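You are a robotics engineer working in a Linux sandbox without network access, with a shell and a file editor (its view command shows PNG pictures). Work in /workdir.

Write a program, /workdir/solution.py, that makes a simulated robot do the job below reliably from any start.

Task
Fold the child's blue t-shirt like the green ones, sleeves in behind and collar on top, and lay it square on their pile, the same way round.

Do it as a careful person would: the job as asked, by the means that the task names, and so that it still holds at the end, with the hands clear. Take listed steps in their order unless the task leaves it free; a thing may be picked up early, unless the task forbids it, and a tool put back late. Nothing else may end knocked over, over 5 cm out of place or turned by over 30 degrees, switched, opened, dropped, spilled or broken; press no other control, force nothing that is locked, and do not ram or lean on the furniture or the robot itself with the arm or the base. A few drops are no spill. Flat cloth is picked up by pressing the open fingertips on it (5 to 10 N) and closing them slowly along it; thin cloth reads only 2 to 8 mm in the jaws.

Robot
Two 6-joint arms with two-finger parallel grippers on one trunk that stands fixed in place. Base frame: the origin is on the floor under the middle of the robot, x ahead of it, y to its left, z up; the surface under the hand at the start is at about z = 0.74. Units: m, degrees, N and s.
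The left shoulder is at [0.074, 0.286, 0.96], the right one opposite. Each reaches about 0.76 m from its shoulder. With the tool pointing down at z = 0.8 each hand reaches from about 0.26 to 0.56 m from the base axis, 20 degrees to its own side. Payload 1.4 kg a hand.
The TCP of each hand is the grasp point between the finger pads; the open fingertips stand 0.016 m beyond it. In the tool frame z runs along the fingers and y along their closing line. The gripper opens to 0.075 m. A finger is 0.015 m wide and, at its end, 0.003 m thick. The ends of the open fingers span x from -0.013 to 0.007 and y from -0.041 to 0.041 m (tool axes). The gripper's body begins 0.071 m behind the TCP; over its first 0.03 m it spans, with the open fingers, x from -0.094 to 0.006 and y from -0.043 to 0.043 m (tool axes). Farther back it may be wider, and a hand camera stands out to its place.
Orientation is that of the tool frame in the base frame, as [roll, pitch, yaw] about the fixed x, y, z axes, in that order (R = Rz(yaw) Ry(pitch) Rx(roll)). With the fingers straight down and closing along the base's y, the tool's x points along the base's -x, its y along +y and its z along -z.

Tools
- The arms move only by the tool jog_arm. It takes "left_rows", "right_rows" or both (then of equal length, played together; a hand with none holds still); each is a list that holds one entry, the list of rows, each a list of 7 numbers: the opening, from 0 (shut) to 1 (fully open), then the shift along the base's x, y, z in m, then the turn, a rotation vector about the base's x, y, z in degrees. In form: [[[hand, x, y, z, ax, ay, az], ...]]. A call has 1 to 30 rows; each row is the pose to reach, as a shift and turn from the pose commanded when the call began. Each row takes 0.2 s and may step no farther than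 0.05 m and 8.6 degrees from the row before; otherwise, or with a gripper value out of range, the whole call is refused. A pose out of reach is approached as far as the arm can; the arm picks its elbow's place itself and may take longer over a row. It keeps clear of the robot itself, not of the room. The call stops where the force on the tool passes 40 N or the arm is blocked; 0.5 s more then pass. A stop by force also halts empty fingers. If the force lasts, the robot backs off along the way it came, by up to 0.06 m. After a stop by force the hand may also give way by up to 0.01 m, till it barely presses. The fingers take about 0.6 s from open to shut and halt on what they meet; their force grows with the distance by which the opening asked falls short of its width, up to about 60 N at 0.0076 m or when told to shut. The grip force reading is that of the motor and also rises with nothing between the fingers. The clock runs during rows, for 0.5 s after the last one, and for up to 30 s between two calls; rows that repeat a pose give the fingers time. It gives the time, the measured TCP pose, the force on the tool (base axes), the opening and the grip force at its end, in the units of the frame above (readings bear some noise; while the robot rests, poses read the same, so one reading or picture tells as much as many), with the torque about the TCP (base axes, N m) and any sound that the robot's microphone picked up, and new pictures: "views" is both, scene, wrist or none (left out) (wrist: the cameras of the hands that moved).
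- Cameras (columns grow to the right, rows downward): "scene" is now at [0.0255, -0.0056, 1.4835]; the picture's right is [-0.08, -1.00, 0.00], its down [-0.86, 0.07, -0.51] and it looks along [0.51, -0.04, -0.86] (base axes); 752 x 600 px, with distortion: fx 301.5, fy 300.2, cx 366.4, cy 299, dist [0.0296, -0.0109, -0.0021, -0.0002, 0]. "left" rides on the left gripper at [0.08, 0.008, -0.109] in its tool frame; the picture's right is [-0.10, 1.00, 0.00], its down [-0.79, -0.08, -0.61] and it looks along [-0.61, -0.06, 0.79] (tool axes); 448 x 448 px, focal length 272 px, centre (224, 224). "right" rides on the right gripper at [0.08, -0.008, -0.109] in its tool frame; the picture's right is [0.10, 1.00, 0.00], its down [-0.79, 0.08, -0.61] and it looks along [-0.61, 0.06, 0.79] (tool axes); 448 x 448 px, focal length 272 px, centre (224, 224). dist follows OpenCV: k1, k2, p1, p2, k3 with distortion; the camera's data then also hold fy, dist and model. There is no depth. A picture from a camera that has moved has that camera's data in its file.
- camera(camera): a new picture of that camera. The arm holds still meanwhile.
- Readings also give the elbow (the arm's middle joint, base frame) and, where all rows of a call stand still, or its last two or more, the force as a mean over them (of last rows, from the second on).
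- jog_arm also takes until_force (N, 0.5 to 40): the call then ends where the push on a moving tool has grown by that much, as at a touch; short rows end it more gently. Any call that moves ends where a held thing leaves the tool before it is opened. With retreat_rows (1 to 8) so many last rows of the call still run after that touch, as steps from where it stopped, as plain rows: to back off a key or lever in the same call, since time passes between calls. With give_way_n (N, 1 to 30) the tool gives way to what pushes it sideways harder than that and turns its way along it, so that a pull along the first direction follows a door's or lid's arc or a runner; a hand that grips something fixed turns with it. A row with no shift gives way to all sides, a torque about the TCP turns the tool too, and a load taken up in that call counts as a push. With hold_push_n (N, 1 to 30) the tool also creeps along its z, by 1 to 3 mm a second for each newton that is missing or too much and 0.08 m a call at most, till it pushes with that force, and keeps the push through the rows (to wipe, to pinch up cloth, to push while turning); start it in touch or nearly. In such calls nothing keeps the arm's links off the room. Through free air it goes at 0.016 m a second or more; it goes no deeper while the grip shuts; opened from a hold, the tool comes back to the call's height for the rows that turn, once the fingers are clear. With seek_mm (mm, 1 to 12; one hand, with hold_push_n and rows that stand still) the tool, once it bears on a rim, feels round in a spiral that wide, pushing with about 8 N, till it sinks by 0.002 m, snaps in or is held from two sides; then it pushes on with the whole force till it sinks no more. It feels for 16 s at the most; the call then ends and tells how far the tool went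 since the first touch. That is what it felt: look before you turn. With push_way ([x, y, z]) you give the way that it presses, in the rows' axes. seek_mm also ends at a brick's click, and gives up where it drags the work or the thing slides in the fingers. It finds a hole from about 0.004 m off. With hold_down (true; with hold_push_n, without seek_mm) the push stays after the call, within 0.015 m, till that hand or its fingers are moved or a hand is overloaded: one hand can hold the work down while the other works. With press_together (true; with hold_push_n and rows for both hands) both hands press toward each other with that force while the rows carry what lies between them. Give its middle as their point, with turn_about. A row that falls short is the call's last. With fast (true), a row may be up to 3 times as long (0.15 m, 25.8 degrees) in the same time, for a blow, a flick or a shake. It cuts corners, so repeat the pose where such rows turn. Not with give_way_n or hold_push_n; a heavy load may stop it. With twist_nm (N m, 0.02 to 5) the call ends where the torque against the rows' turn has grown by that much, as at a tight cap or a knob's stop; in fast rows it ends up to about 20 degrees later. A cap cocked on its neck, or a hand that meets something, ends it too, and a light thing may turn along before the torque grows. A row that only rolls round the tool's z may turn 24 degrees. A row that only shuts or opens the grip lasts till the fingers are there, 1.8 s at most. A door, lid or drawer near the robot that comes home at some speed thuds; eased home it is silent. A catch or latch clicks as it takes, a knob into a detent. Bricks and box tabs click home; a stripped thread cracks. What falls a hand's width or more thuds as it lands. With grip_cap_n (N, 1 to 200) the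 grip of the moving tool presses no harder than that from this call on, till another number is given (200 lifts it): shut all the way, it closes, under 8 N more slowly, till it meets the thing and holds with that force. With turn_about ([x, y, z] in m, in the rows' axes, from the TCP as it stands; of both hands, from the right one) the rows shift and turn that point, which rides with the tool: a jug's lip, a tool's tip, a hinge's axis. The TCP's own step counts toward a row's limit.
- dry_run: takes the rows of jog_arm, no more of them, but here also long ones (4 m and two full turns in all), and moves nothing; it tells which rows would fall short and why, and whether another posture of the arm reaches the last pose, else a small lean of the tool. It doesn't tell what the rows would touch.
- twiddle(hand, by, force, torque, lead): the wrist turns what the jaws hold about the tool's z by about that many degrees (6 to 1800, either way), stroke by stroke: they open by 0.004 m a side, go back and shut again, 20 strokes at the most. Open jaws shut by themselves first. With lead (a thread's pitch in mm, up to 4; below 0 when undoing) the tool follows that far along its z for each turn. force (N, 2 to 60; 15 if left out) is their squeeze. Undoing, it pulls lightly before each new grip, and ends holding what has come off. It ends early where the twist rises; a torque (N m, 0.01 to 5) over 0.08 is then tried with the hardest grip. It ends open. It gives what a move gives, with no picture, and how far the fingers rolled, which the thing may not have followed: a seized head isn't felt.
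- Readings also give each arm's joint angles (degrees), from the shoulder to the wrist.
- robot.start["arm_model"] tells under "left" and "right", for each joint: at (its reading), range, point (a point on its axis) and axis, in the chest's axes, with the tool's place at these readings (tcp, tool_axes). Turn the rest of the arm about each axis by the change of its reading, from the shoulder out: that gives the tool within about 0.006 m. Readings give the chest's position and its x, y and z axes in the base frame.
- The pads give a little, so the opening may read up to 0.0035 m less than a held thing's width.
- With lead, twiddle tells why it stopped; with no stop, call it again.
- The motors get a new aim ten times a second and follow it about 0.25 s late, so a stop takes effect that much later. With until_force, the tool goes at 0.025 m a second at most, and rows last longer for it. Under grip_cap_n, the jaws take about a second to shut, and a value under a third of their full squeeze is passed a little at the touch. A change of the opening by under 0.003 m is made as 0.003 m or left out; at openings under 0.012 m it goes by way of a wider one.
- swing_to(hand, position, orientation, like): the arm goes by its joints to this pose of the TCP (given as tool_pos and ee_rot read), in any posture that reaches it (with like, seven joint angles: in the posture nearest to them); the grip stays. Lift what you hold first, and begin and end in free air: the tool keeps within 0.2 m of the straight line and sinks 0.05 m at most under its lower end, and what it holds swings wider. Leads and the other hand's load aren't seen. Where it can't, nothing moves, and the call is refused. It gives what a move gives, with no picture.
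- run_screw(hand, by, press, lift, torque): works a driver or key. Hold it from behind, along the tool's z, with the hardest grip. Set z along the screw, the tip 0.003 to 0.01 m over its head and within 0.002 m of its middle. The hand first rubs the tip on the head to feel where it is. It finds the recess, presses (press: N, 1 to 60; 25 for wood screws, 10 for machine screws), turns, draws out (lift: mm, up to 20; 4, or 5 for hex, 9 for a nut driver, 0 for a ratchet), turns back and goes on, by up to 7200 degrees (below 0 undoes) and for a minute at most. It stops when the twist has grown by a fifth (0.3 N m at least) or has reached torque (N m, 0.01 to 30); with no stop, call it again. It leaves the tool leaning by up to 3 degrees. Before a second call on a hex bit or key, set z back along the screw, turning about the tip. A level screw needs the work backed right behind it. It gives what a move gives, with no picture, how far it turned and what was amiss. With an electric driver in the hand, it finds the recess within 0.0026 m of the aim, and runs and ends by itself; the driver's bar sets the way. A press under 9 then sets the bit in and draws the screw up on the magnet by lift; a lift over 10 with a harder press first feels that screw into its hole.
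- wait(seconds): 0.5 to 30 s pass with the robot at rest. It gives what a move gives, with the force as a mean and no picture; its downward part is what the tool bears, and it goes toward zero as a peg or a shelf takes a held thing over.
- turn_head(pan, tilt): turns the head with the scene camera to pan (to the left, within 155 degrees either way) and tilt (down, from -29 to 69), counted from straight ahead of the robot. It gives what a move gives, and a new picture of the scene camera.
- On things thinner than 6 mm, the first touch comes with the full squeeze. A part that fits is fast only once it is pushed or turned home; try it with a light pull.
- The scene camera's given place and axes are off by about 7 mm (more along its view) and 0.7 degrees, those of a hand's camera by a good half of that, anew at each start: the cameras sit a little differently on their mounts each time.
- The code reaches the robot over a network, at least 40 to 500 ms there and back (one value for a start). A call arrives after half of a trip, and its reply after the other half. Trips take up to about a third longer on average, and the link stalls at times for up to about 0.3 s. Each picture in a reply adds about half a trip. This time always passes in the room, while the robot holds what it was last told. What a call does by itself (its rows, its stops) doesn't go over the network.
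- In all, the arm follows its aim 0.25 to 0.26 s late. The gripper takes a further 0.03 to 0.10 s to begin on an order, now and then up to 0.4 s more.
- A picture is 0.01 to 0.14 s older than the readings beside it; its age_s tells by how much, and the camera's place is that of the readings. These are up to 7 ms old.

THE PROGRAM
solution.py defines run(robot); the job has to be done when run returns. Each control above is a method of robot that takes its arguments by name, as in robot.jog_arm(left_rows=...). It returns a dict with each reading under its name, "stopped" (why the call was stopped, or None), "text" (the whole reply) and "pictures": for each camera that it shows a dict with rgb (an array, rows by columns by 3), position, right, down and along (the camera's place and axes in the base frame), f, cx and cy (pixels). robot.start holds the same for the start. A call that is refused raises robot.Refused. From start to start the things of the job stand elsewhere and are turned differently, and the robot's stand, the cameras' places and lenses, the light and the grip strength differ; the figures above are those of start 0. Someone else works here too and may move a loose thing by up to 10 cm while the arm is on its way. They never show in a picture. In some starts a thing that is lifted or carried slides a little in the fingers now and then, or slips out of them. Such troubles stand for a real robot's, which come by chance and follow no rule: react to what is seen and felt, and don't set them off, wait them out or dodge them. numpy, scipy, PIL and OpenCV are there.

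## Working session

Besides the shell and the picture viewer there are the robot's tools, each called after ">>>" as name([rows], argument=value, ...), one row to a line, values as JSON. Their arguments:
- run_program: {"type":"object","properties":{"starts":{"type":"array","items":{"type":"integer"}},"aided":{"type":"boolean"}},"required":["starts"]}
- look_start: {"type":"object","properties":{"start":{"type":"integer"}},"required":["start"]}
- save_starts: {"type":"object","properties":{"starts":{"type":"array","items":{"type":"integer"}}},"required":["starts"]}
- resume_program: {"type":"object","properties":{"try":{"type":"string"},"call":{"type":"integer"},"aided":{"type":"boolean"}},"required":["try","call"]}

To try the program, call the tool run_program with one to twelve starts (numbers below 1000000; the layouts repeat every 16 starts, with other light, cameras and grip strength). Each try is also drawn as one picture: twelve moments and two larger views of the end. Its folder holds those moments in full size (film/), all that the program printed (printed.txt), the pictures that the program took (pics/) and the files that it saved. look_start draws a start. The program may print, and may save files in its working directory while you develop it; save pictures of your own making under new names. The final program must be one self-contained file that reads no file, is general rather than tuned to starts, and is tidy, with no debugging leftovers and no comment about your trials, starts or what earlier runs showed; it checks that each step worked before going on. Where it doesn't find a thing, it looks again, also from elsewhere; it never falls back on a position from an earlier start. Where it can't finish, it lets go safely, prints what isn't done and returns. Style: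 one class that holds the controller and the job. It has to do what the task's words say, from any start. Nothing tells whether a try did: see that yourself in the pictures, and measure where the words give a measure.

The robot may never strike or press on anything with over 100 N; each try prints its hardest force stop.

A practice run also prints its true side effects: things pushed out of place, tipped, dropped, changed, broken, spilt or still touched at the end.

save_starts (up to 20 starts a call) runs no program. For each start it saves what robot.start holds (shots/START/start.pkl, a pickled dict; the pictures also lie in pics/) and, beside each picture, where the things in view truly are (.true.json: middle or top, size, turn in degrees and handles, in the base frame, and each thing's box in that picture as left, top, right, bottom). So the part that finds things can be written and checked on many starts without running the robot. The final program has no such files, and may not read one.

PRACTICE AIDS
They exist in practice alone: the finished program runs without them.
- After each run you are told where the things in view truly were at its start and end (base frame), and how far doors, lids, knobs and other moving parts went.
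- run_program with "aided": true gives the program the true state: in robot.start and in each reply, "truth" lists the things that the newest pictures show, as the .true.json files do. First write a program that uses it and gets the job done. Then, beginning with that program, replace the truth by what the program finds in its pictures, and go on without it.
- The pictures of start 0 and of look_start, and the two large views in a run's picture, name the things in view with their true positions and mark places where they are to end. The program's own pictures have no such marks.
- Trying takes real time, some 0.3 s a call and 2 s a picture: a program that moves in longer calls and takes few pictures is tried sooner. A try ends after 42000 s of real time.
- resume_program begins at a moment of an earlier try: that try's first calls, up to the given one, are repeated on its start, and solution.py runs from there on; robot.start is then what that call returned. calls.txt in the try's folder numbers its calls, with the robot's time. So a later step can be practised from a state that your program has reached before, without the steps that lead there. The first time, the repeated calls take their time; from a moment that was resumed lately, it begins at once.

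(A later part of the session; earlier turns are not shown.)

```bash
cd /workdir; cat src/e_spread.py src/f_fold.py
```

```text
    # ---------------------------------------------------------------- spreading the shirt out

    def choose_workplace(self):
        """Where the flat shirt's collar belongs: as near the middle as the table allows, its hem toward both hands."""
        for aside in np.copysign(np.arange(0, 0.37, 0.01), self.table[0]):
            self.origin, self.heading = np.array([0.29 + 0.09 * abs(aside), aside]), -78 * aside
            self.origin[0] += max(0.02 - self.room(self.origin), 0)
            if all(self.room(self.spot(*p)) > -0.012 for p in PATTERN - [PATTERN[0, 0], 0]):
                break
        self.front = np.clip(self.origin, [0, -0.15], [1, 0.15])

    def spot(self, along, across=0.0):
        """A place on the table, counted from where the collar of the flat shirt belongs."""
        return self.origin + along * unit(self.heading) + across * unit(self.heading + 90)

    def room(self, p):
        """How far a place lies inside the table's near edge."""
        return p @ unit(self.table[0]) - self.table[1]

    def both(self, stages, splay=45, lean=0):
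        """Ways for two hands from (middle, height, bearing from right to left, gap) for each stage.

        With no splay the hands head toward each other; it turns them away from the robot.
        """
        ways = {hand: [] for hand in HANDS}
        for (middle, z, line, gap), hand in itertools.product(stages, HANDS):
            tip = at(middle + SIDE[hand] * gap / 2 * unit(line), z)
            own = self.azimuth(hand, tip)
            heading = own + np.clip(wrap(line - 90 - SIDE[hand] * (90 - splay) - own), -105, 105)
            ways[hand].append((tip, self.leant(hand, tip, tool(heading, lean))))
        return ways

    def pinching_place(self, hand, outline, corner, window=0.08):
        """A place just inside the corner, or as near to it as the hand and the table reach; or None."""
        wanted = corner[0] - 0.011 * unit(corner[1])
        places = self.grid(wanted, 0, (window, window), 0.002).reshape(-1, 2)
        inset = -self.distance_field(outline, 0.002)(places @ [1, 1j])
        fit = ((inset > 0.003) & (norm(places - ARM_BASE[hand]) < REACH) & (self.room(places) > 0.012)
               & ~self.covers_pile(places, 0.03))
        return places[fit][np.argmin((norm(places - wanted) + 0.5 * inset)[fit])] if fit.any() else None

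    def plan_hold(self, outline, left, right):
        """Pinching poses at two corners, the way from there up to the hang, and its gap; or None."""
        places = {hand: self.pinching_place(hand, outline, corner) for hand, corner in zip(HANDS, (left, right))}
        if any(p is None for p in places.values()):
            return None
        line = 90 + wrap(bearing(places["left"] - places["right"]) - 90)
        if abs(line - 90 + self.heading) > 115:
            return None
        options = [self.grips(hand, places[hand], outward, line - 90 - SIDE[hand] * 70)
                   for hand, (_, outward) in zip(HANDS, (left, right))]
        start, gap = (places["left"] + places["right"]) / 2, max(norm(places["left"] - places["right"]), 0.16)
        lift = self.both([(start + (self.front + [0.08, 0] - start) * share, z, line + (90 - line) * share, gap)
                          for share, z in ((0.4, 0.92), (0.8, 1.05), (1, HANG))])
        tries = 0
        for pair in sorted(itertools.product(*options), key=lambda pair: pair[0][0] + pair[1][0]):
            poses = {hand: pose for hand, (_, pose) in zip(HANDS, pair)}
            if self.clearance(poses) < 0.006 + 0.004 * tries:
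                continue
            up = {hand: [(tip + 0.06 * UP, frame)] + lift[hand] for hand, (tip, frame) in poses.items()}
            if self.can_pinch(poses, up):
                return poses, up, gap
            tries += 1
            if tries == 8:
                break
        return None

    def tighten(self, stage, gap, step, limit, splay=45):
        """Moves the hands apart till the cloth holds them back; gives the gap at which it is just taut."""
        while gap < limit:
            gap += step
            if not self.carry(self.both([(*stage, gap)], splay)):
                return None
            measured = norm(self.tip("left")[:2] - self.tip("right")[:2])
            if gap - measured > 0.006:
                return measured - 0.35 * (gap - measured) - 0.006
        return gap

    def put_down(self):
        """Lays whatever the hands still hold on the middle of the table and lets go."""
        idle = [hand for hand in HANDS if not self.holds(hand)]
        busy = [hand for hand in HANDS if hand not in idle]
        if idle:
            self.move({hand: [(self.aim[hand][0] + 0.01 * UP, self.aim[hand][1], 0.5, 3)] for hand in idle})
            self.rest(*idle)
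        if len(busy) == 2:
            gap = max(0.16, norm(self.tip("left") - self.tip("right")) - 0.03)
            if min(self.tip(hand)[2] for hand in HANDS) > 0.85:
                self.move(self.both([(self.front + [0.3, 0], TABLE + 0.03, 90, gap)]))
        elif busy and self.tip(busy[0])[2] > 0.85:
            hand = busy[0]
            stages = [at(self.front + [0.12, -0.1 * SIDE[hand]], 1.1),
                      at(self.front + [0.22, 0.18 * SIDE[hand]], TABLE + 0.03)]
            self.move({hand: [(tip, tool(self.azimuth(hand, tip))) for tip in stages]})
        if busy:
            self.let_go({hand: np.zeros(2) for hand in busy}, 0.5)

    def hang(self, poses, up, gap):
        """Hangs the shirt taut between the hands; gives their gap, or None with the hands empty."""
        stage = (self.front + [0.08, 0], HANG, 90)
        if self.pinch(poses) and self.carry(up) and (gap := self.tighten(stage, gap - 0.01, 0.035, 0.54)):
            return gap
        self.put_down()
        return None

    def lay_away(self, gap):
        """Lowers the hanging shirt near the table's edge and draws it out, so that its near side ends on top."""
        near = max(-0.08, 0.19 - min(self.spot(0, side * gap / 2)[0] for side in (1, -1)))
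        stages = [(near, HANG), (near, 1.13), (0.12 + 0.4 * near, 0.99), (0.26, 0.855), (0.365, 0.78), (0.4, TABLE + 0.018)]
        if not self.carry(self.both([(self.spot(along), z, self.heading + 90, gap) for along, z in stages]), 0.04):
            return self.put_down()
        self.let_go({hand: 0.028 * unit(self.heading + 50 * SIDE[hand]) for hand in HANDS})
        return True

    def lay_turned(self, gap):
        """Lays the shirt down a quarter turn round, so that the hands can change over."""
        side = -1 if self.front[1] < -0.05 else 1
        (near, far), base = HANDS[::side], np.array([0.29, 0.7 * self.front[1]])
        stages = [(0.13, 0.08, 1.14, 35), (0.16, 0.19, 1.04, 58), (0.175, 0.11, 0.88, 68), (0.18, 0.02, TABLE + 0.022, 75)]
        if not self.carry(self.both([(base + [x, side * y], z, 90 + side * twist, gap)
                                     for x, y, z, twist in stages], 70), 0.04):
            return self.put_down()
        self.let_go({far: 0.025 * unit(-45 * side)})
        tip, frame = self.aim[near]
        end = tip[:2] + 0.12 * unit(-87 * side)
        self.move({near: [(at(end + [1.4 * max(0.04 - self.room(end), 0), 0], tip[2]), frame)]}, 0.04)
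        self.let_go({near: 0.025 * unit(-115 * side)})
        return True

    def drag_in(self, outline):
        """Draws the shirt by one hand off the pile, or to where both can reach it."""
        places = [(p - 0.03 * unit(outward), PILE_TOP, outward)
                  for p, outward in self.corners(self.outline(self.cam, PILE_TOP + 0.012)) if self.covers_pile(p, 0.01)]
        places += [(p - 0.02 * unit(outward), TABLE, outward)
                   for p, outward in self.corners(outline) if not self.covers_pile(p, 0.06)]
        for k, hand in itertools.product(self.random.permutation(len(places)), self.random.permutation(HANDS)):
            p, z, outward = places[k]
            for _, (_, frame) in self.grips(hand, p, outward, self.azimuth(hand, p))[:1]:
                pose = {hand: (at(p, z), frame)}
                up = {hand: [(at(p, z + 0.1), frame), (at(self.front + [0.12, 0], 1.1), tool(-40 * SIDE[hand]))]}
                if self.room(p) > 0.012 and self.can_pinch(pose, up):
                    if self.pinch(pose, 0.6):
                        self.move(up)
                    return self.put_down()
        return None

    def draw_near(self, outline, pair):
        """Draws in those of the two corners that lie a little out of reach; tells whether it tried."""
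        poses, ways, ends = {}, {}, {}
        for hand, corner in zip(HANDS, pair):
            beyond, out = norm(corner[0] - ARM_BASE[hand]) - REACH, self.azimuth(hand, corner[0])
            ends[hand] = corner[0] - max(beyond, 0) * unit(out)
            if (p := self.pinching_place(hand, outline, corner, 0.2)) is None:
                return False
            for _, (tip, frame) in self.grips(hand, p, out + 90, out)[:int(beyond > 0.028)]:
                poses[hand] = (tip, frame)
                ways[hand] = [(tip + 0.015 * UP, frame), (tip + at(-(beyond + 0.01) * unit(out), 0.015), frame)]
        if not poses or not self.can_pinch(poses, ways):
            return False
        if self.pinch(poses, 0.4):
            self.move(ways, 0.025)
        self.put_down()
        self.released = ends
        return True

    def turn_over(self, outline, state):
        """Hangs the shirt from its best two corners and lays it down again; gives the new state.

        That is "laid" when it was laid from its hem with the back up, "turned" when the hands have to change over,
        "near" when its hem was only drawn into reach. A "tangled" shirt is taken by other corners than before.
        """
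        if self.covers_pile(outline, -0.02).any():
            return self.drag_in(outline)

        def holds():
            if state in ("laid", "turned", "near") and (corners := self.corners(outline)):
                places = [self.released[OTHER[hand] if state == "turned" else hand] for hand in HANDS]
                pair = [min(corners, key=lambda corner: norm(corner[0] - p)) for p in places]
                if all(norm(corner[0] - p) < 0.07 for corner, p in zip(pair, places)):
                    yield 1.0, pair
            for (hem, pair), way in itertools.product(self.holds_to_try(outline, state == "tangled")[:8], (1, -1)):
                yield hem, sorted(pair, key=lambda corner: -way * corner[0][1])

        for hem, pair in holds():
            if hem > 0.5 and state != "near" and self.draw_near(outline, pair):
                return "near"
            if plan := self.plan_hold(outline, *pair):
                break
        else:
            return self.drag_in(outline)
        if not (gap := self.hang(*plan)):
            return None
        if hem < 0.3 or not 0.2 < gap < 0.33:
            self.lay_away(gap)
        elif self.shows_print(self.look()):
            return "turned" if self.lay_turned(gap) else None
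        elif self.lay_away(gap):
            return "laid"
        return None

    # ---------------------------------------------------------------- folding

    def farthest(self, outline, neck, heading, way, reach):
        """The outline's point on the table that lies farthest that way; all as (along, across) from the neck."""
        local = (outline - neck) @ axes(heading)
        local = local[(self.room(outline) > 0.015) & (local[:, 0] > reach[0]) & (local[:, 0] < reach[1])]
        return local[np.argmax(local @ way)] if len(local) else np.zeros(2)

    def fold_over(self, p, q, heading, ease):
        """Pinches the cloth's edge at p, or as near as can be reached, and turns it over to q.

        At the top of its arc the hand gives the cloth so much ease toward the collar.
        """
        hands = sorted(HANDS, key=lambda hand: max(norm(p - ARM_BASE[hand]), norm(q - ARM_BASE[hand])))
        rise = 0.055 + 0.15 * norm(q - p)
        for back, hand in itertools.product(np.arange(0, 0.07, 0.005), hands):
            start = p - back * unit(heading)
            for cost, (tip, frame) in self.grips(hand, start, heading + 90, heading)[:1]:
                arc = [at(start + (q - p) * share - ease * height * unit(heading), TABLE + 0.014 + rise * height)
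                       for share, height in ((0.05, 0.2), (0.3, 0.65), (0.6, 1), (0.85, 0.7), (1, 0.35), (1, 0))]
                level = tool(bearing(frame[:2, 1]) - 90)
                way = {hand: [(point, self.leant(hand, point, level)) for point in arc]}
                if cost < 60 and self.can_pinch({hand: (tip, frame)}, way):
                    if self.pinch({hand: (tip, frame)}) and self.carry(way, 0.035):
                        self.let_go({hand: 0.032 * (q - p) / norm(q - p)})
                        return True
                    return self.put_down()
        return None

    def flap(self, outline, neck, heading, side, sleeve):
        """Where to pinch a sleeve or a hem corner, and where to lay it, as (along, across) from the neck."""
        if sleeve:
            p = self.farthest(outline, neck, heading, [-0.35, side], (0.03, 0.2)) + [0.005, -0.008 * side]
            line = SLEEVE_FOLD + 0.12 * max(0.222 - side * p[1], 0)
            return p, np.array([p[0] - 0.035, 2 * line * side - p[1]])
        p = self.farthest(outline, neck, heading, [0.6, side], (0.33, 0.5)) - [0.014, 0.005 * side]
        return p, np.array([p[0], (2 * HEM_FOLD - 0.143) * side])

    def fold_sides(self, outline, neck, heading):
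        """Folds each hem corner and sleeve over the back; gives the outline of the strip, or None."""
        for side, sleeve in itertools.product((1, -1), (False, True)):
            for miss in range(3):
                p, q = self.flap(outline, neck, heading, side, sleeve)
                if side * p[1] < 0.105:
                    break
                p = p - [0, 0.006 * miss * side]
                done = self.fold_over(neck + axes(heading) @ p, neck + axes(heading) @ q, heading, 0 if sleeve else 0.015)
                before, outline = outline, self.survey()
                if outline is None or not done and norm(outline.mean(axis=0) - before.mean(axis=0)) > 0.025:
                    return None
                if done and side * self.flap(outline, neck, heading, side, sleeve)[0][1] < side * p[1] - 0.015:
                    break
            else:
                return None
        _, length, width = self.extent(outline, self.rectangle(outline)[1])
        return outline if length > 0.38 and width < FOLDED[1] + 0.04 else None

    def turned_in(self, hand, heading, inward, lean):
        """Heading and lean of a hand turned inward by that angle; it goes back first where its wrist can't turn so far."""
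        way = heading - inward * SIDE[hand]
        return (way + 180, -lean / 2) if SIDE[hand] * self.heading < -10 else (way, lean)

    def facing(self, middle, z, heading, gap, inward, lean=28):
        """Poses of two hands that hold the ends of an edge."""
        poses = {}
        for hand in HANDS:
            tip = at(middle + SIDE[hand] * gap / 2 * unit(heading + 90), z)
            poses[hand] = (tip, self.leant(hand, tip, tool(*self.turned_in(hand, heading, inward, lean))))
        return poses

    @staticmethod
    def chain(stages):
        return {hand: [stage[hand] for stage in stages] for hand in HANDS}

    def corner_poses(self, middle, heading, gap, inward):
        """Pinching poses of two hands that face each other, leant till there is room between them."""
        return max((self.facing(middle, TABLE, heading, gap, inward, lean) for lean in range(28, 43, 2)),
                   key=lambda poses: min(self.clearance(poses), 0.014))

    def near_edge(self, outline, heading, slope, inset):
        """The middle and width of the outline a little way in from its two near corners."""
        local = self.resample(outline, 600) @ axes(heading)
        along = np.mean([local[np.argmax(local @ [-slope, side]), 0] for side in (1, -1)]) + inset
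        across = local[np.abs(local[:, 0] - along) < 0.003, 1]
        return axes(heading) @ [along, (across.min() + across.max()) / 2], np.ptp(across)

    def fold_collar(self, outline, miss):
        """Turns the collar half of the strip over onto the hem half; gives its heading, or None."""
        middle, heading, _, _ = self.rectangle(outline)
        heading = self.heading + wrap(heading - self.heading, 180)
        along, across = axes(heading).T
        neck = middle + along * ((outline - middle) @ along).min()
        reach = (outline - neck) @ along
        hem = self.extent(outline[reach > reach.max() - 0.08], heading)[0] + 0.04 * along
        start, width = self.near_edge(outline, heading, 0.7, 0.007 + 0.005 * miss)
        gap = width - 0.026 - 0.006 * miss
        end = hem + (OVERLAP - (start - neck) @ along) * along
        back = np.clip(max(norm(end + SIDE[hand] * gap / 2 * across - ARM_BASE[hand]) for hand in HANDS) - 0.7, 0, 0.05)
        poses, gap = self.corner_poses(start, heading, gap, 115), gap + 0.012
        rise = self.chain([self.facing(start + ahead * along, TABLE + z, heading, gap, inward, 32) for ahead, z, inward
                           in ((-back, 0.02, 115), (0.015 - back, 0.04, 105), (0.05 - back, 0.1, 95), (0.11 - back, 0.15, 90))])
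        if not (self.pinch(poses, 0.55 + 0.08 * miss, 4 + miss) and self.carry(rise, 0.04)):
            return self.put_down()
        if (seen := self.outline(self.look())) is not None:
            end -= along * np.clip(np.percentile(reach, 96) - np.percentile((seen - neck) @ along, 96), 0, 0.06 + back)
        fall = self.chain([self.facing(end - short * along, TABLE + z, heading, gap, inward) for short, z, inward
                           in ((0.18, 0.165, 90), (0.08, 0.12, 85), (0.015, 0.06, 80), (0, 0.035, 80))])
        if not self.carry(fall, 0.035):
            return self.put_down()
        self.let_go({hand: 0.022 * along + 0.008 * SIDE[hand] * across for hand in HANDS}, 0.3)
        return heading

    def measure(self, outline, heading):
        """The folded shirt's place near that heading, with its length and width."""
        heading += wrap(self.rectangle(outline)[1] - heading, 90)
        centre, *size = self.extent(outline, heading)
        return Place(centre, heading), np.array(size)

    def flaw(self, outline, heading, z):
        """Under 1 if the shirt is a smooth, square packet of the green ones' size with its print in the middle on top."""
        centre, found, *size = self.rectangle(outline)
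        bulk = np.array(size if abs(wrap(found - heading, 180)) < 45 else size[::-1])
        if bulk.min() < 0.12:
            return np.inf
        (_, heading), size = self.measure(outline, heading)
        local = (outline - centre) @ axes(heading)
        sticking_out = max(-local[:, 0].min() - bulk[0] / 2, np.abs(local[:, 1]).max() - bulk[1] / 2)
        empty = 1 - cv2.contourArea(outline.astype(np.float32)) / np.ptp(local, axis=0).prod()
        view = self.top_view(self.cam, centre, heading, bulk - 0.03, z + 0.025)
        blue, cells = self.blue({"rgb": view}), self.grid(0, 0, bulk - 0.03, 0.002)
        plain = cv2.erode(np.float32(blue), np.ones((9, 9))) * (np.abs(cells[..., 0] + 0.005) < bulk[0] / 2 - 0.055)
        if np.count_nonzero(~blue) < 300 or not plain.any():
            return np.inf
        fine, coarse = (cv2.GaussianBlur(np.log(view.sum(axis=2) + 1) * plain, (0, 0), sigma)[plain > 0]
                        / cv2.GaussianBlur(plain, (0, 0), sigma)[plain > 0] for sigma in (1.5, 6))
        return max(np.abs((bulk + size) / 2 + [0.01, 0.005] - FOLDED).max() / 0.02, sticking_out / 0.014, empty / 0.2,
                   abs(cells[~blue][:, 1].mean()) / 0.018, np.abs(fine - coarse).mean() / 0.032)

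    def fold(self, outline, neck, heading):
        """Folds the flat shirt; gives the packet's heading, or None."""
        outline = self.fold_sides(outline, neck, heading)
        for miss in range(4):
            if outline is None or self.rectangle(outline)[2] < 0.38:
                break
            if (heading := self.fold_collar(outline, miss)) is not None:
                return heading
            outline = self.survey()
        return None
```

```bash
cd /workdir; cat src/g_pile.py src/h_job.py src/z_run.py; cat dev/hdr.py dev/v1.py dev/mk2.py dev/devtools.py dev/ed.py
```

```text
    # ---------------------------------------------------------------- the pile

    def sight_pile(self, expected):
        """Looks for the pile. An arm that hides a part of it is swung away for a second picture, which fills the gap."""
        self.survey()
        place = expected or self.find_pile(self.cam)
        for hand in HANDS:
            if place and place.centre[0] < 0.32 and SIDE[hand] * place.centre[1] > 0.42:
                tip = at(ARM_BASE[hand] + 0.62 * unit(-35 * SIDE[hand]), 0.98)
                self.move({hand: [(tip, tool(-35 * SIDE[hand], 50))]})
                cloth = (self.green(self.cam) | self.blue(self.cam))[..., None]
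                self.cam = dict(self.cam, rgb=np.where(cloth, self.cam["rgb"], self.look()["rgb"]))
                self.rest(hand)
        return self.find_pile(self.cam, expected) or expected

    def watch_pile(self):
        """Finds the pile. Where someone else has moved it, its home moves along."""
        found = self.sight_pile(self.pile)
        shift, twist = found.centre - self.pile.centre, wrap(found.heading - self.pile.heading)
        if norm(shift) > 0.03:
            self.home = Place(self.home.centre + shift, self.home.heading + twist)
        self.pile = found

    def covers_pile(self, points, margin=0.0):
        """Which points lie over the pile."""
        return (np.abs((points - self.pile.centre) @ axes(self.pile.heading)) < FOLDED / 2 + margin).all(axis=-1)

    def route(self, goal, outline):
        """Places, a short step apart, that take the pile to the goal: on the table, in reach and clear of the outline.

        The pile turns only while it slides, so a turn on the spot becomes a small detour.
        """
        start = np.r_[self.pile.centre, self.pile.heading]
        end = np.r_[goal.centre, start[2] + wrap(goal.heading - start[2])]
        least = min(0.006 * abs(end[2] - start[2]), 0.2)
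        span = max(norm(end[:2] - start[:2]), least, 0.01)
        bends = (start + end) / 2 + self.random.uniform(-1, 1, (1500, 1, 3)) * [0.5, 0.5, 80] * span
        bends[0] = (start + end) / 2
        share = np.linspace(0, 1, math.ceil(span / 0.08) + 1)[1:, None]
        paths = np.concatenate([start + (bends - start) * share, bends + (end - bends) * share], axis=1)
        centres = paths[..., :2]
        reach = np.minimum(*(norm(centres - ARM_BASE[hand]) for hand in HANDS))
        trouble = np.maximum.reduce([min(0.1, self.room(goal.centre)) - self.room(centres), reach - 0.63, 0.24 - reach])
        if outline is not None:
            local = (self.resample(outline, 60) - centres[:, :, None]) @ [1, 1j] * np.exp(-1j * np.radians(paths[..., 2:]))
            gaps = np.maximum(np.abs(local.real) - FOLDED[0] / 2, np.abs(local.imag) - FOLDED[1] / 2)
            trouble = np.maximum(trouble, 0.3 * (0.04 - gaps.min(axis=2)))
        legs = np.array([bends[:, 0] - start, end - bends[:, 0]])
        length = norm(legs * [1, 1, 0.002]).sum(axis=0) + 2 * np.maximum(least - norm(legs[..., :2]).sum(axis=0), 0)
        return [Place(p[:2], p[2]) for p in paths[np.argmin(length + 30 * np.maximum(trouble, 0).sum(axis=1))]]

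    def sliding_way(self, hand, stages, spot, twist, z):
        """Poses of a hand that presses on a spot of the pile and leads it through the stages, as far as it can."""
        way, spot = [], (spot - self.pile.centre) @ axes(self.pile.heading)
        for before, (centre, heading) in zip(stages[:1] + stages, stages):
            lead = 0.02 * (centre - before.centre) / max(norm(centre - before.centre), 0.01)
            place = at(centre + axes(heading) @ spot + lead, z)
            heading += twist + np.clip(heading - stages[0].heading, -7, 7)
            frame = self.leant(hand, place, tool(heading), 4, heading)
            hand_low = (HAND_BALLS[2:, :3] - FINGERTIP) @ frame[2] - HAND_BALLS[2:, 3]
            if self.slack(hand, place, frame) < 1 or hand_low.min() < 0 or self.clearance({hand: (place, frame)}) < 0:
                break
            way.append((self.pressed(hand, place, 10), frame))
        return way

    def slide_pile(self, goal, cover=0.0):
        """Slides the pile under the open fingertips as far as one hand can; gives where it should be.

        A firm press near its middle, one finger behind the other, keeps the shirts from shifting on each other.
        """
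        stages, options = [self.pile] + self.route(goal, None if cover else self.outline(self.cam)), []
        for hand, twist, nearer in itertools.product(HANDS, range(-180, 180, 15), (0, 0.02, 0.04)):
            spot = self.pile.centre - nearer * unit(self.azimuth(hand, self.pile.centre))
            if len(way := self.sliding_way(hand, stages, spot, twist, PILE_TOP + cover / 2)) > 1:
                awkward = np.mean([abs(wrap(bearing(b[1][:, 1]) - bearing(b[0] - a[0]), 180))
                                   + 0.5 * abs(self.joints(hand, *b)[0][5]) for a, b in zip(way, way[1:])])
                options.append((awkward / 200 + 20 * nearer - 2 * len(way) / len(stages), hand, spot, way))
        if not options:
            return None
        _, hand, spot, way = min(options, key=lambda option: option[0])
        top, frame, (end, last) = at(spot, PILE_TOP + cover), way[0][1], way[-1]
        if not self.move({hand: self.way_to(hand, top, frame, 1.0)}) or self.has_moved(self.blue if cover else self.green):
            return None
        self.move({hand: [(self.pressed(hand, top, 0), frame, None, 2), (*way[0], None, 4)] + way[1:]
                   + [(end, last, None, 2), (at(end, top[2] + 0.04), last)]}, 0.018)
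        return stages[len(way) - 1]

    @staticmethod
    def plan_push(start, goal):
        """The arc of places along which one push takes the pile toward the goal, the edge to push and where along it."""
        shift, wanted = goal.centre - start.centre, wrap(goal.heading - start.heading)
        face = round(wrap(bearing(shift) - start.heading - wanted / 2) / 90)
        slant, length = wrap(bearing(shift) - start.heading - 90 * face), max(norm(shift), 0.001)
        twist = np.clip(np.clip(0.8 * wanted, 2 * (slant - 27), 2 * (slant + 27)), wanted - 14, wanted + 14)
        twist = np.clip(twist, -230 * length, 230 * length)
        depth, span, lever = FOLDED[face % 2] / 2, FOLDED[1 - face % 2] / 2 - 0.05, 0.012 * math.radians(twist) / length
        aside = np.clip(-depth * math.tan(math.radians(np.clip(slant - twist / 2, -27, 27))) - lever, -span, span)
        way = start.heading + 90 * face - math.degrees(math.atan((aside + lever) / depth))
        arc = shift @ unit(way + twist / 2) / np.sinc(twist / 360)
        return [Place(start.centre + arc * share * np.sinc(twist * share / 360) * unit(way + twist * share / 2),
                      start.heading + twist * share) for share in np.linspace(0, 1, 7)], face, aside

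    def pushing_way(self, places, face, aside):
        """A hand, its way there and its poses with the open fingertips at the lowest shirt's edge; or None."""
        for (facing, lean, edge), hand in itertools.product(((180, -10, 0.006), (0, 42, 0.004)), HANDS):
            poses = []
            for (centre, heading), back in zip(places[:1] + places + places[-1:], [0.035] + [0] * len(places) + [0.03]):
                inward = heading + 90 * face
                tip = at(centre + axes(inward) @ [-FOLDED[face % 2] / 2 - edge - back, aside], TABLE + 0.012)
                frame = self.leant(hand, tip, tool(inward + facing, lean), 2, inward + facing)
                if self.slack(hand, tip, frame) < 0 or frame[:2, 2] @ unit(inward) < (-0.3 if facing else 0.5):
                    break
                poses.append((tip, frame))
            else:
                over = self.way_to(hand, poses[0][0] + 0.05 * UP, poses[0][1], 1.0)
                if self.is_free({hand: over + poses}):
                    return hand, over, poses
        return None

    def push_pile(self, goal):
        """Makes the first of one or two pushes that take the pile to the goal; gives where it should be."""
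        def cost(*pushes):
            end = pushes[-1][0][-1]
            rooms = [self.room(place.centre) for push in pushes for place in push[0]]
            return (max(norm(end.centre - goal.centre) / 0.015, abs(wrap(end.heading - goal.heading)) / 15, 1)
                    + 50 * max(min(rooms[0], 0.09) - min(rooms), 0)
                    + sum(0.3 + 2 * norm(push[0][-1].centre - push[0][0].centre) for push in pushes))

        plans = [[self.plan_push(self.pile, goal)]]
        for x, y, twist in self.random.uniform(-1, 1, (1500, 3)) * [0.25, 0.25, 70]:
            first = self.plan_push(self.pile, Place((self.pile.centre + goal.centre) / 2 + [x, y], self.pile.heading + twist))
            if norm(first[0][-1].centre - self.pile.centre) > 0.025:
                plans.append([first, self.plan_push(first[0][-1], goal)])
        for pushes in sorted(plans, key=lambda pushes: cost(*pushes))[:200]:
            if all(self.pushing_way(*push) for push in pushes):
                hand, over, poses = self.pushing_way(*pushes[0])
                if not self.move({hand: over}) or self.has_moved(self.blue):
                    return None
                self.move({hand: poses + [(poses[-1][0] + 0.09 * UP, poses[-1][1])]}, 0.014)
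                return pushes[0][0][-1]
        return self.slide_pile(goal, 0.025)

    def bring_pile(self, goal, miss):
        """Moves the pile toward goal() till miss() is under 1, looking after each move; tells whether it came near."""
        self.watch_pile()
        for _ in range(8):
            if miss() < 1:
                break
            expected = self.push_pile(goal()) if self.is_loaded(self.cam, self.pile) else self.slide_pile(goal())
            if expected:
                self.pile = self.sight_pile(expected)
            else:
                self.watch_pile()
        return miss() < 1.6

    def park_pile(self):
        """Takes the pile out of the room that the shirt needs."""
        side = np.sign(self.origin[1] if abs(self.origin[1]) > 0.05 else self.pile.centre[1])

        def miss():
            along, across = (self.pile.centre - self.origin) @ axes(self.heading)
            half = np.abs(axes(self.pile.heading - self.heading)) @ FOLDED / 2
            return min(0.28 + half[1] - side * across, 0.13 + along + half[0]) / 0.02

        def goal():
            centre = self.spot((self.pile.centre - self.origin) @ unit(self.heading), 0.39 * side)
            room = self.room(centre)
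            return Place(centre + unit(self.heading) * np.clip(2 * (np.clip(room, 0.13, 0.55) - room), -0.4, 0.15),
                         self.heading)

        return self.bring_pile(goal, miss)

    def fetch_pile(self, packet, length):
        """Slides the pile to just in front of the folded shirt, the same way round."""
        goal = Place(packet.centre - unit(packet.heading) * (length / 2 + FOLDED[0] / 2 + 0.04), packet.heading)

        def miss():
            ahead, aside = (self.pile.centre - goal.centre) @ axes(goal.heading)
            return max(ahead / 0.012, -ahead / 0.025, abs(aside) / 0.03, abs(wrap(self.pile.heading - goal.heading)) / 10)

        return self.room(goal.centre) > 0.03 and self.bring_pile(lambda: goal, miss)

    def return_pile(self):
        """Brings the pile back to where it lay at first."""
        return self.bring_pile(lambda: self.home, lambda: max(norm(self.pile.centre - self.home.centre) / 0.025,
                                                              abs(wrap(self.pile.heading - self.home.heading)) / 17))

    def draw_on(self, outline, packet, miss):
        """Takes the folded shirt by the corners of its fold and draws it over the pile; tells whether it held."""
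        along, across = axes(packet.heading).T
        start, width = self.near_edge(outline, packet.heading, 1, 0.008 + 0.005 * miss)
        poses, gap = self.corner_poses(start, packet.heading, width - 0.04, 90), width - 0.036
        ahead, heading = unit(self.pile.heading), self.pile.heading
        end = self.pile.centre + axes(heading) @ ((start - packet.centre) @ axes(packet.heading))
        way = self.chain([self.facing(middle, z, heading, gap, 90) for middle, z, heading in (
            (start, TABLE + 0.03, packet.heading), (start - 0.02 * along, PILE_TOP + 0.04, packet.heading),
            (end + 0.14 * ahead, PILE_TOP + 0.07, heading), (end + 0.06 * ahead, PILE_TOP + 0.06, heading),
            (end + 0.003 * ahead, PILE_TOP + 0.035, heading), (end, PILE_TOP + 0.012, heading))])
        if not (self.pinch(poses, 0.7, 4) and self.carry(way, 0.027)):
            return self.put_down()
        self.let_go({hand: 0.02 * SIDE[hand] * across - 0.005 * ahead for hand in HANDS}, 0.45)
        return True

    def stack(self, heading):
        """Gets the folded shirt onto the pile; tells whether it was drawn on."""
        for miss in range(3):
            if (outline := self.survey(TABLE + 0.012)) is None or self.covers_pile(outline, -0.02).any():
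                return False
            packet, size = self.measure(outline, heading)
            if size.max() > 0.28 or abs(packet.heading - self.heading) > 22 or not self.fetch_pile(packet, size[0]):
                return False
            if (outline := self.survey(TABLE + 0.012)) is None:
                return False
            seen = self.measure(outline, heading)[0]
            drawn = norm(seen.centre - packet.centre) < 0.015 and self.draw_on(outline, seen, miss)
            self.survey()
            if drawn:
                found = self.find_pile(self.cam, self.pile)
                if found and norm(found.centre - self.pile.centre) > 0.015:
                    self.pile = found
                return True
        return False

    def stacked_flaw(self):
        """Under 1 if the shirt lies neatly on the pile, edge over edge."""
        if (outline := self.outline(self.cam, PILE_TOP + 0.012)) is None:
            return np.inf
        local = (outline - self.pile.centre) @ axes(self.pile.heading)
        edges = np.r_[local.max(axis=0), -local.min(axis=0)] - np.tile(FOLDED / 2, 2)
        askew = abs(self.measure(outline, self.pile.heading)[0].heading - self.pile.heading)
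        return max(edges.max() / 0.018, -edges.min() / 0.025, askew / 8, self.flaw(outline, self.pile.heading, PILE_TOP))

    # ---------------------------------------------------------------- the job

    def look_around(self):
        """Turns the head till the shirt and the pile are in view; tells whether they are."""
        self.rest(*HANDS)
        for pan, tilt in VIEWS:
            self.reading = self.robot.turn_head(pan=pan, tilt=tilt)
            if self.survey() is not None and (self.pile or self.find_pile(self.cam)):
                return True
        return False

    def prepare(self):
        """Finds the shirt, the pile and the table; tells whether all are there."""
        if not self.look_around():
            return False
        self.calibrate()
        self.home = self.pile = self.sight_pile(None)
        if (outline := self.survey()) is None or not self.pile:
            return False
        self.table = self.find_table(self.cam, outline.mean(axis=0))
        self.choose_workplace()
        return True

    def spread(self):
        """Hangs and lays the shirt till it lies flat, back up and collar near; gives outline, neck and heading."""
        state, refused = None, 0
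        for turns_left in range(TURNS, -1, -1):
            self.park_pile()
            if (outline := self.survey()) is None:
                break
            if state == "laid" and not self.shows_print(self.cam):
                neck, heading, flaw = self.fit_flat(outline)
                if flaw < 1 + 0.15 * refused:
                    return outline, neck, heading
                refused += 1
                state = "tangled" if refused % 3 == 0 else "laid" if flaw < 3 else None
            if turns_left:
                state = self.turn_over(outline, state)
        return None

    def attempt(self, allowed):
        """Spreads, folds and stacks the shirt, as long as its flaw is allowed; gives that flaw, or None if it broke off."""
        if not (flat := self.spread()) or (heading := self.fold(*flat)) is None:
            return None
        outline = self.survey(TABLE + 0.018)
        if outline is None or self.flaw(outline, heading, TABLE) > 1.25 * allowed or not self.stack(heading):
            return None
        if (flaw := self.stacked_flaw()) > allowed:
            return None
        self.return_pile()
        outline = self.outline(self.cam, PILE_TOP + 0.012)
        return flaw if outline is not None and self.covers_pile(outline, 0.035).all() else None

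    def work(self):
        """Does the job; gives what is left undone."""
        if not self.prepare():
            return ["the blue shirt, the green pile or their table was not found"]
        undone = ["the shirt does not lie folded on the pile"]
        for allowed in ALLOWED_FLAWS:
            last = self.reading["t"] > PATIENCE
            if (flaw := self.attempt(np.inf if last else allowed)) is not None:
                undone = [] if flaw <= 1 else ["the shirt does not lie neat and square on the pile"]
            if flaw is not None or last or not self.look_around():
                break
        return undone + ([] if self.return_pile() else ["the pile is not back in its place"])

    def run(self):
        """Does the job, ends with the hands empty and clear, and prints what isn't done."""
        try:
            undone = self.work()
        except self.robot.Refused as refusal:
            undone = [f"the job was broken off, as the robot refused a call: {refusal}"]
            self.aim = {hand: self.pose(hand) for hand in HANDS}
            self.put_down()
        self.rest(*HANDS)
        for line in undone:
            print("Not done:", line)


def run(robot):
    ShirtFolder(robot).run()
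import traceback
class J(ShirtFolder):
    def plan_hold(j,O,a,b):
        r=super().plan_hold(O,a,b); K=getattr(j.robot,'K',np.zeros((5,3))); print('   plan',a[0],b[0],bool(r),[int(np.argmin(norm(K[:,:2]-c[0]))) for c in (a,b)],[round(float(norm(K[:,:2]-c[0]).min()),3) for c in (a,b)]); return r
    def calibrate(j):
        super().calibrate(); print('CAL',j.camera_error*1000,j.joint_error)
    def show_hand(j,h):
        r=super().show_hand(h); j.__dict__.setdefault('background',{})[h]=r; return r
    def choose_workplace(j):
        super().choose_workplace(); print('TABLE',j.table,j.origin,j.heading)
        for h,r in j.background.items(): print('RES',h,np.array([norm(project(j.cam,t+f@pt)-px) for po,pt,px in r for t,f in[j.converted(h,po,1)]]).round(1))
def logged(name,args=False):
    f=getattr(ShirtFolder,name)
    def g(j,*a):
        r=f(j,*a); print(name.upper(),[x for x in a if not callable(x) and (not isinstance(x,np.ndarray) or x.size<4)] if args else '',r if not isinstance(r,np.ndarray) else r.shape); return r
    setattr(J,name,g)
for n in('turn_over','fit_flat','fold_sides','fold_collar','flaw','stacked_flaw','attempt','stack','draw_on','fetch_pile','return_pile','sight_pile','drag_in','draw_near'): logged(n)
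for n in('fold_over','push_pile','slide_pile'): logged(n,True)
import traceback
class J(ShirtFolder):
    def plan_hold(j,O,a,b):
        r=super().plan_hold(O,a,b); K=getattr(j.robot,'K',np.zeros((5,3))); print('   plan',a[0],b[0],bool(r),[int(np.argmin(norm(K[:,:2]-c[0]))) for c in (a,b)],[round(float(norm(K[:,:2]-c[0]).min()),3) for c in (a,b)]); return r
    def calibrate(j):
        super().calibrate(); print('CAL',j.camera_error*1000,j.joint_error)
    def show_hand(j,h):
        r=super().show_hand(h); j.__dict__.setdefault('background',{})[h]=r; return r
    def choose_workplace(j):
        super().choose_workplace(); print('TABLE',j.table,j.origin,j.heading)
        for h,r in j.background.items(): print('RES',h,np.array([norm(project(j.cam,t+f@pt)-px) for po,pt,px in r for t,f in[j.converted(h,po,1)]]).round(1))
def logged(name,args=False):
    f=getattr(ShirtFolder,name)
    def g(j,*a):
        r=f(j,*a); print(name.upper(),[x for x in a if not callable(x) and (not isinstance(x,np.ndarray) or x.size<4)] if args else '',r if not isinstance(r,np.ndarray) else r.shape); return r
    setattr(J,name,g)
for n in('turn_over','fit_flat','fold_sides','fold_collar','flaw','stacked_flaw','attempt','stack','draw_on','fetch_pile','return_pile','sight_pile','drag_in','draw_near'): logged(n)
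for n in('fold_over','push_pile','slide_pile'): logged(n,True)

def push(j,goal):
    j.stacked_flaw(); return j.slide_pile(goal,0.025)
J.push_pile=push
def run(robot):
    global ALLOWED_FLAWS,TURNS,PATIENCE
    ALLOWED_FLAWS=(np.inf,); TURNS=11; j=begin(robot,J)
    try: j.run(); print('END',j.pile,j.home); j.stacked_flaw(); snap(j,'end')
    except Exception: print(traceback.format_exc())
"""mk2.py EXPERIMENT [TRY CALL]: builds solution.py from src + devtools + experiment"""
import sys,glob,pickle,os,numpy as np
src=''.join(open(f).read() for f in sorted(glob.glob('/workdir/src/[a-y]_*.py'))); head=''
if len(sys.argv)>2:
    tr,call=sys.argv[2:4]; D=f'/workdir/runs/{tr}/'
    t=[float(l.split()[1]) for l in open(D+'calls.txt') if l.split()[0]==call][0]
    if os.path.exists(D+'state.pkl'):
        S=[]; f=open(D+'state.pkl','rb')
        while f.peek(1): S.append(pickle.load(f))
        ts=max(s[0] for s in S if s[0]<=t+0.06); d=[s for s in S if s[0]==ts][-1][1]
    else:
        st=min((eval(l) for l in open(D+'state.txt')),key=lambda s:abs(s['t']-t)); ts=st['t']
        d=dict(aim={h:tuple(map(np.array,v)) for h,v in st['cmd'].items()},opening=st['open'],camera_error=np.array(st['fix']),tip_offset={h:np.array(v) for h,v in st['off'].items()})
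    print('resume',t,ts); head=f'STATE={pickle.dumps(d).hex()!r}\n'
open('/workdir/solution.py','w').write(head+src+open('/workdir/dev/devtools.py').read()+open('/workdir/dev/'+sys.argv[1]).read())

import time, pickle, sys
np.set_printoptions(precision=3,suppress=True,linewidth=160)
def print(*a,**k):
    with open('log.txt','a') as f: f.write(re.sub(r'np.float64\((-?\d+\.\d{1,3})\d*\)',r'\1',' '.join(map(str,a))).replace('array','')+'\n')
class Tap:
    """logs calls, keeps pictures and state"""
    def __init__(s,robot): s.r=robot; s.start=robot.start; s.Refused=robot.Refused; s.n=0; s.t0=time.time(); s.job=None; s.tag=''
    def who(s):
        f=sys._getframe(2); names=[]
        while f and len(names)<2:
            if f.f_code.co_name not in('move','carry','survey','<dictcomp>','look','photo'): names.append(f.f_code.co_name)
            f=f.f_back
        return names
    def jog_arm(s,**k):
        rep=s.r.jog_arm(**k); j=s.job; j.reading=rep
        o=f"{'<'.join(s.who())} t={rep['t']:.1f} w={time.time()-s.t0:.0f}"+(f" STOP={rep['stopped']}" if rep['stopped'] else '')
        for h in HANDS:
            if h+'_rows' in k: o+=f" |{h[0]} {j.tip(h)} e{np.round(1000*(j.tip(h)-j.aim[h][0])).astype(int)} F{np.round(rep[h+'_force']).astype(int)} w{rep[h+'_gripper_width']*1000:.1f}"
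        print(o)
        for l in rep['text'].split('\n'):
            if not l.startswith(('t:','left_','right_','chest','head pan','left joints','right joints','truth','stopped')): print('     >',l[:200])
        s.dump(rep['t']); return rep
    def dump(s,t):
        d={k:(tuple(v) if isinstance(v,Place) else v) for k,v in vars(s.job).items() if k not in('robot','reading','cam','background') and not callable(v)}
        with open('state.pkl','ab') as f: pickle.dump((t,d),f)
    def camera(s,camera):
        rep=s.r.camera(camera=camera); j=s.job; s.n+=1; c=rep['pictures'][camera]
        if s.who()[0] in('show_hand',): return rep
        if s.who()[0]=='has_moved' and not j.__dict__.get('keep'): return rep
        if camera=='scene' and hasattr(j,'corrected'): c=j.corrected(c,j.camera_error)
        tr=rep.get('truth',[]); tr=tr['things'] if isinstance(tr,dict) else tr
        pickle.dump(dict(c,truth=tr,tips={h:j.tip(h) for h in HANDS},Rs={h:j.pose(h)[1] for h in HANDS},open=dict(j.opening),table=j.table,pile=j.pile and tuple(j.pile),origin=j.origin),open(f'p{s.n:03d}_{camera}_{s.tag or s.who()[0]}.pkl','wb')); s.tag=''
        s.truth=tr
        for t in tr:
            if 'blue' in t['name']: s.K=np.array(t['own_corners']+[t['neck']]); s.blue=t; print(f'   pic{s.n} truth',s.K.tolist(),t['lies_open'],t['top_z'],[(u['centre'][:2],u['yaw']+90) for u in sorted([u for u in tr if 'green' in u['name']],key=lambda u:-u['centre'][2])])
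        s.dump(j.reading['t']); return rep
    def dry_run(s,**k):
        try: rep=s.r.dry_run(**k)
        except s.Refused as e: print('     dry refused',e); raise
        if 'every row' not in rep['text']: print('     dry',rep['text'][:130])
        return rep
    def __getattr__(s,k): return getattr(s.r,k)
def begin(robot,cls):
    tap=Tap(robot); j=tap.job=cls(tap)
    if 'STATE' in globals(): vars(j).update(pickle.loads(bytes.fromhex(STATE)))
    for k in('pile','home'):
        if getattr(j,k): setattr(j,k,Place(*getattr(j,k)[:2]))
    return j
def snap(j,tag,cam='scene'):
    j.robot.tag=tag; c=j.robot.camera(cam)['pictures'][cam]
    return j.corrected(c,j.camera_error) if cam=='scene' else c
def check(j,ways,tag=''):
    rows=j.rows(ways); print('   check',tag,len(rows),'clear',round(min(j.clearance(r) for r in rows),3),'slack',[round(min(j.slack(h,*r[h][:2]) for r in rows)) for h in ways])
def sub(f,a,b):
    f='/workdir/src/'+f; s=open(f).read(); assert s.count(a)==1,(f,a,s.count(a)); open(f,'w').write(s.replace(a,b))
def between(f,a,b,new):
    f='/workdir/src/'+f; s=open(f).read(); i=s.index(a); k=s.index(b,i) if b else len(s); open(f,'w').write(s[:i]+new+s[k:])
```

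```bash
cd /workdir; grep -n "t=30[0-9]\.\|t=31[0-9]\.\|t=32[0-9]\." -A3 runs/046_start108/log.txt | cut -c1-330 | head -60; sed -n 148,160p runs/046_start108/calls.txt | cut -c1-150; ls runs/046_start108 | tail -30
```

```text
119:rest<sight_pile t=303.7 w=2379 |r [ 0.2   -0.549  0.979] e[ 0  1 -1] F[-2  5 -4] w74.5
120-   pic51 truth [[0.698, 0.025, 0.759], [0.683, 0.006, 0.756], [0.639, 0.03, 0.75], [0.626, -0.017, 0.759], [0.736, 0.002, 0.746]] 0.27 0.778 []
121-SIGHT_PILE  Place(centre=([ 0.351, -0.017]), heading=10.648)
122-FETCH_PILE  True
--
124:pinch<draw_on t=310.0 w=2394 |l [0.535 0.08  0.764] e[3 1 4] F[-4  1  2] w52.2 |r [ 0.551 -0.072  0.763] e[2 0 3] F[10  2 -1] w52.5
125:pinch<draw_on t=313.5 w=2490 |l [0.54  0.078 0.752] e[19 -7 19] F[2 1 4] w6.7 |r [ 0.555 -0.071  0.751] e[16  6 19] F[-1 -1  2] w7.8
126:draw_on<g t=317.8 w=2624 |l [0.251 0.036 0.801] e[ 5 -7  7] F[ 2 -3  0] w6.7 |r [ 0.28  -0.108  0.798] e[6 4 4] F[-3  0  2] w7.8
127:let_go<draw_on t=324.4 w=2688 |l [0.2   0.549 0.979] e[ 0 -1 -1] F[ 0 -3 -2] w33.6 |r [ 0.201 -0.549  0.981] e[1 1 1] F[-1  3 -1] w33.9
128-DRAW_ON  True
129-   pic54 truth [[0.415, 0.001, 0.796], [0.405, -0.022, 0.797], [0.356, 0.005, 0.79], [0.343, -0.049, 0.795], [0.444, -0.014, 0.783]] 0.27 0.815 []
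130-STACK  True
148 299.7 s jog_arm
149 303.7 s jog_arm
150 304.0 s camera
151 304.6 s camera
152 310.0 s jog_arm
153 310.3 s camera
154 313.5 s jog_arm
155 317.8 s jog_arm
156 324.4 s jog_arm
157 324.7 s camera
158 325.3 s camera
159 330.8 s jog_arm
160 331.1 s camera
p024_scene_sight_pile.pkl
p025_scene_spread.pkl
p027_scene_sight_pile.pkl
p028_scene_spread.pkl
p030_scene_turn_over.pkl
p031_scene_sight_pile.pkl
p032_scene_spread.pkl
p034_scene_turn_over.pkl
p035_scene_sight_pile.pkl
p036_scene_spread.pkl
p038_scene_fold_sides.pkl
p040_scene_fold_sides.pkl
p042_scene_fold_sides.pkl
p044_scene_fold_sides.pkl
p046_scene_fold_collar.pkl
p047_scene_attempt.pkl
p048_scene_stack.pkl
p049_scene_sight_pile.pkl
p051_scene_sight_pile.pkl
p052_scene_stack.pkl
p054_scene_stack.pkl
p055_scene_sight_pile.pkl
p057_scene_sight_pile.pkl
p059_scene_sight_pile.pkl
p060_scene_sight_pile.pkl
p061_scene_end.pkl
pics
printed.txt
solution.py
state.pkl
```

```bash
cd /workdir; grep -n "draw_on\|DRAW_ON" -B2 -A2 runs/046_start101/log.txt | cut -c1-330 | head -40; cat dev/lib.py dev/lanes.py dev/seq.sh dev/u7.py; df -h /workdir | tail -1
```

```text
162-FETCH_PILE  True
163-   pic65 truth [[0.688, 0.189, 0.75], [0.652, 0.158, 0.746], [0.657, 0.104, 0.76], [0.609, 0.258, 0.757], [0.726, 0.169, 0.742]] 0.3 0.779 [([0.331, 0.191], 3.0), ([0.324, 0.196], -1.0)]
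164:pinch<draw_on t=391.2 w=2806 |l [0.537 0.258 0.762] e[1 1 2] F[9 2 0] w52.8 |r [0.517 0.105 0.766] e[-1  1  6] F[1 1 1] w52.0
165:pinch<draw_on t=394.5 w=2893 |l [0.536 0.256 0.749] e[12 -2 14] F[2 0 4] w8.1 |r [0.523 0.108 0.755] e[16 12 24] F[2 1 3] w6.8
166:draw_on<g t=398.9 w=3002 |l [0.237 0.27  0.795] e[ 2 -1  1] F[0 0 3] w7.5 |r [0.245 0.117 0.802] e[3 3 8] F[2 1 2] w6.5
167:let_go<draw_on t=405.1 w=3058 |l [0.199 0.55  0.978] e[-1  0 -2] F[2 1 0] w33.5 |r [ 0.199 -0.551  0.981] e[-1 -1  1] F[-1  3 -2] w33.8
168:DRAW_ON  True
169-   pic67 truth [[0.396, 0.234, 0.791], [0.366, 0.194, 0.787], [0.367, 0.145, 0.802], [0.298, 0.283, 0.797], [0.418, 0.23, 0.773]] 0.3 0.819 [([0.292, 0.191], 3.0), ([0.322, 0.195], -1.0)]
170-STACK  True
import sys,glob,pickle,numpy as np,cv2
sys.path.insert(0,'/workdir/dev'); import viz
exec(''.join(open(f).read() for f in sorted(glob.glob('/workdir/src/[a-y]_*.py'))))
np.set_printoptions(precision=3,suppress=True,linewidth=160)
class R_: start=pickle.load(open('/workdir/shots/0/start.pkl','rb'))
j=ShirtFolder(R_)
import __main__; __main__.Pile=namedtuple("Pile","centre heading length width"); __main__.Place=Place
def load(f): return pickle.load(open(f,'rb'))
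"""lanes.py RUN SIZE PATTERN [starts]: one row per lane"""
import sys,glob,re; sys.path.insert(0,'/workdir/dev'); import viz,numpy as np
run,size,pat=sys.argv[1],int(sys.argv[2]),sys.argv[3]; rows=[]; import os; Z=os.environ.get('Z')
for d in sorted(glob.glob(f'/workdir/runs/{run}_*')):
    if len(sys.argv)>4 and d.split('start')[-1] not in sys.argv[4:]: continue
    rows.append([viz.show(f,'top',size,zoom=Z) for f in sorted(glob.glob(d+'/p*scene*.pkl')) if re.search(pat,f.split('/')[-1])])
n=min(max(map(len,rows)),2000//size); blank=np.zeros((size,size,3),np.uint8)
viz.sheet([i for r in rows for i in (r[-n:]+[blank]*n)[:n]],n,'/workdir/tmp/r.png')
for d in runs/$1_*; do echo "${d#runs/}: $(grep -E '^(TURN_OVER|FIT_FLAT|ATTEMPT|DRAG_IN|FLAW|STACKED_FLAW|STACK |FOLD_SIDES  None|FOLD_COLLAR  None|Traceback)' $d/log.txt | sed -E 's/np.float32\(([0-9.]{4})[0-9]*\)/\1/; s/TURN_OVER +/ /; s/FIT_FLAT.*, ([0-9.]+)\)$/[\1]/; s/ATTEMPT +(.{1,4}).*/ |A \1|/; s/DRAG_IN.*/ drag/; s/^FLAW +(.{1,4}).*/ f\1/; s/^STACKED_FLAW +(.{1,4}).*/ s\1/; s/None/-/; s/^STACK +/ stack:/; s/^FOLD/ FOLD/' | tr -d '\n')"; done
import traceback
class J(ShirtFolder):
    def plan_hold(j,O,a,b):
        r=super().plan_hold(O,a,b); K=getattr(j.robot,'K',np.zeros((5,3))); print('   plan',a[0],b[0],bool(r),[int(np.argmin(norm(K[:,:2]-c[0]))) for c in (a,b)],[round(float(norm(K[:,:2]-c[0]).min()),3) for c in (a,b)]); return r
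    def calibrate(j):
        super().calibrate(); print('CAL',j.camera_error*1000,j.joint_error)
    def show_hand(j,h):
        r=super().show_hand(h); j.__dict__.setdefault('background',{})[h]=r; return r
    def choose_workplace(j):
        super().choose_workplace(); print('TABLE',j.table,j.origin,j.heading)
        for h,r in j.background.items(): print('RES',h,np.array([norm(project(j.cam,t+f@pt)-px) for po,pt,px in r for t,f in[j.converted(h,po,1)]]).round(1))
def logged(name,args=False):
    f=getattr(ShirtFolder,name)
    def g(j,*a):
        r=f(j,*a); print(name.upper(),[x for x in a if not callable(x) and (not isinstance(x,np.ndarray) or x.size<4)] if args else '',r if not isinstance(r,np.ndarray) else r.shape); return r
    setattr(J,name,g)
for n in('turn_over','fit_flat','fold_sides','fold_collar','flaw','stacked_flaw','attempt','stack','draw_on','fetch_pile','return_pile','sight_pile','drag_in'): logged(n)
for n in('fold_over','push_pile','slide_pile'): logged(n,True)

def run(robot):
    j=begin(robot,J)
    try:
        j.prepare(); j.random=np.random.default_rng(int(abs(j.camera_error[0])*1e7)); print('PARK',j.park_pile())
        for _ in range(2):
            O=j.survey(); c=O.mean(axis=0); q=j.spot(0.4)
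            if norm(c-q)<0.08: break
            h=min(HANDS,key=lambda h:norm(c-ARM_BASE[h])+norm(q-ARM_BASE[h])); fr=j.leant(h,at(c,0.76),tool(j.azimuth(h,c)))
            j.pinch({h:(at(c,0.76),fr)},0.9); j.move({h:[(at(c,0.92),fr),(at(q,0.9),fr),(at(q,0.8),fr)]}); j.let_go({h:np.zeros(2)},0.8)
        O=j.survey(); near=((O-j.origin)@unit(j.heading)).min(); print('NEAR',near)
        for k in range(3):
            print('PARK',j.park_pile())
            j.fetch_pile(Place(j.spot(np.clip(near,0.17,0.25)+0.11),j.heading+j.random.uniform(-8,8)),0.22)
            j.slide_pile=lambda goal,cover=0: J.slide_pile(j,goal) if cover else j.push_pile(goal)
            j.return_pile(); del j.slide_pile
        j.rest(*HANDS)
    except Exception: print(traceback.format_exc())
/dev/vda        252G  8.4G   73G  11% /
```

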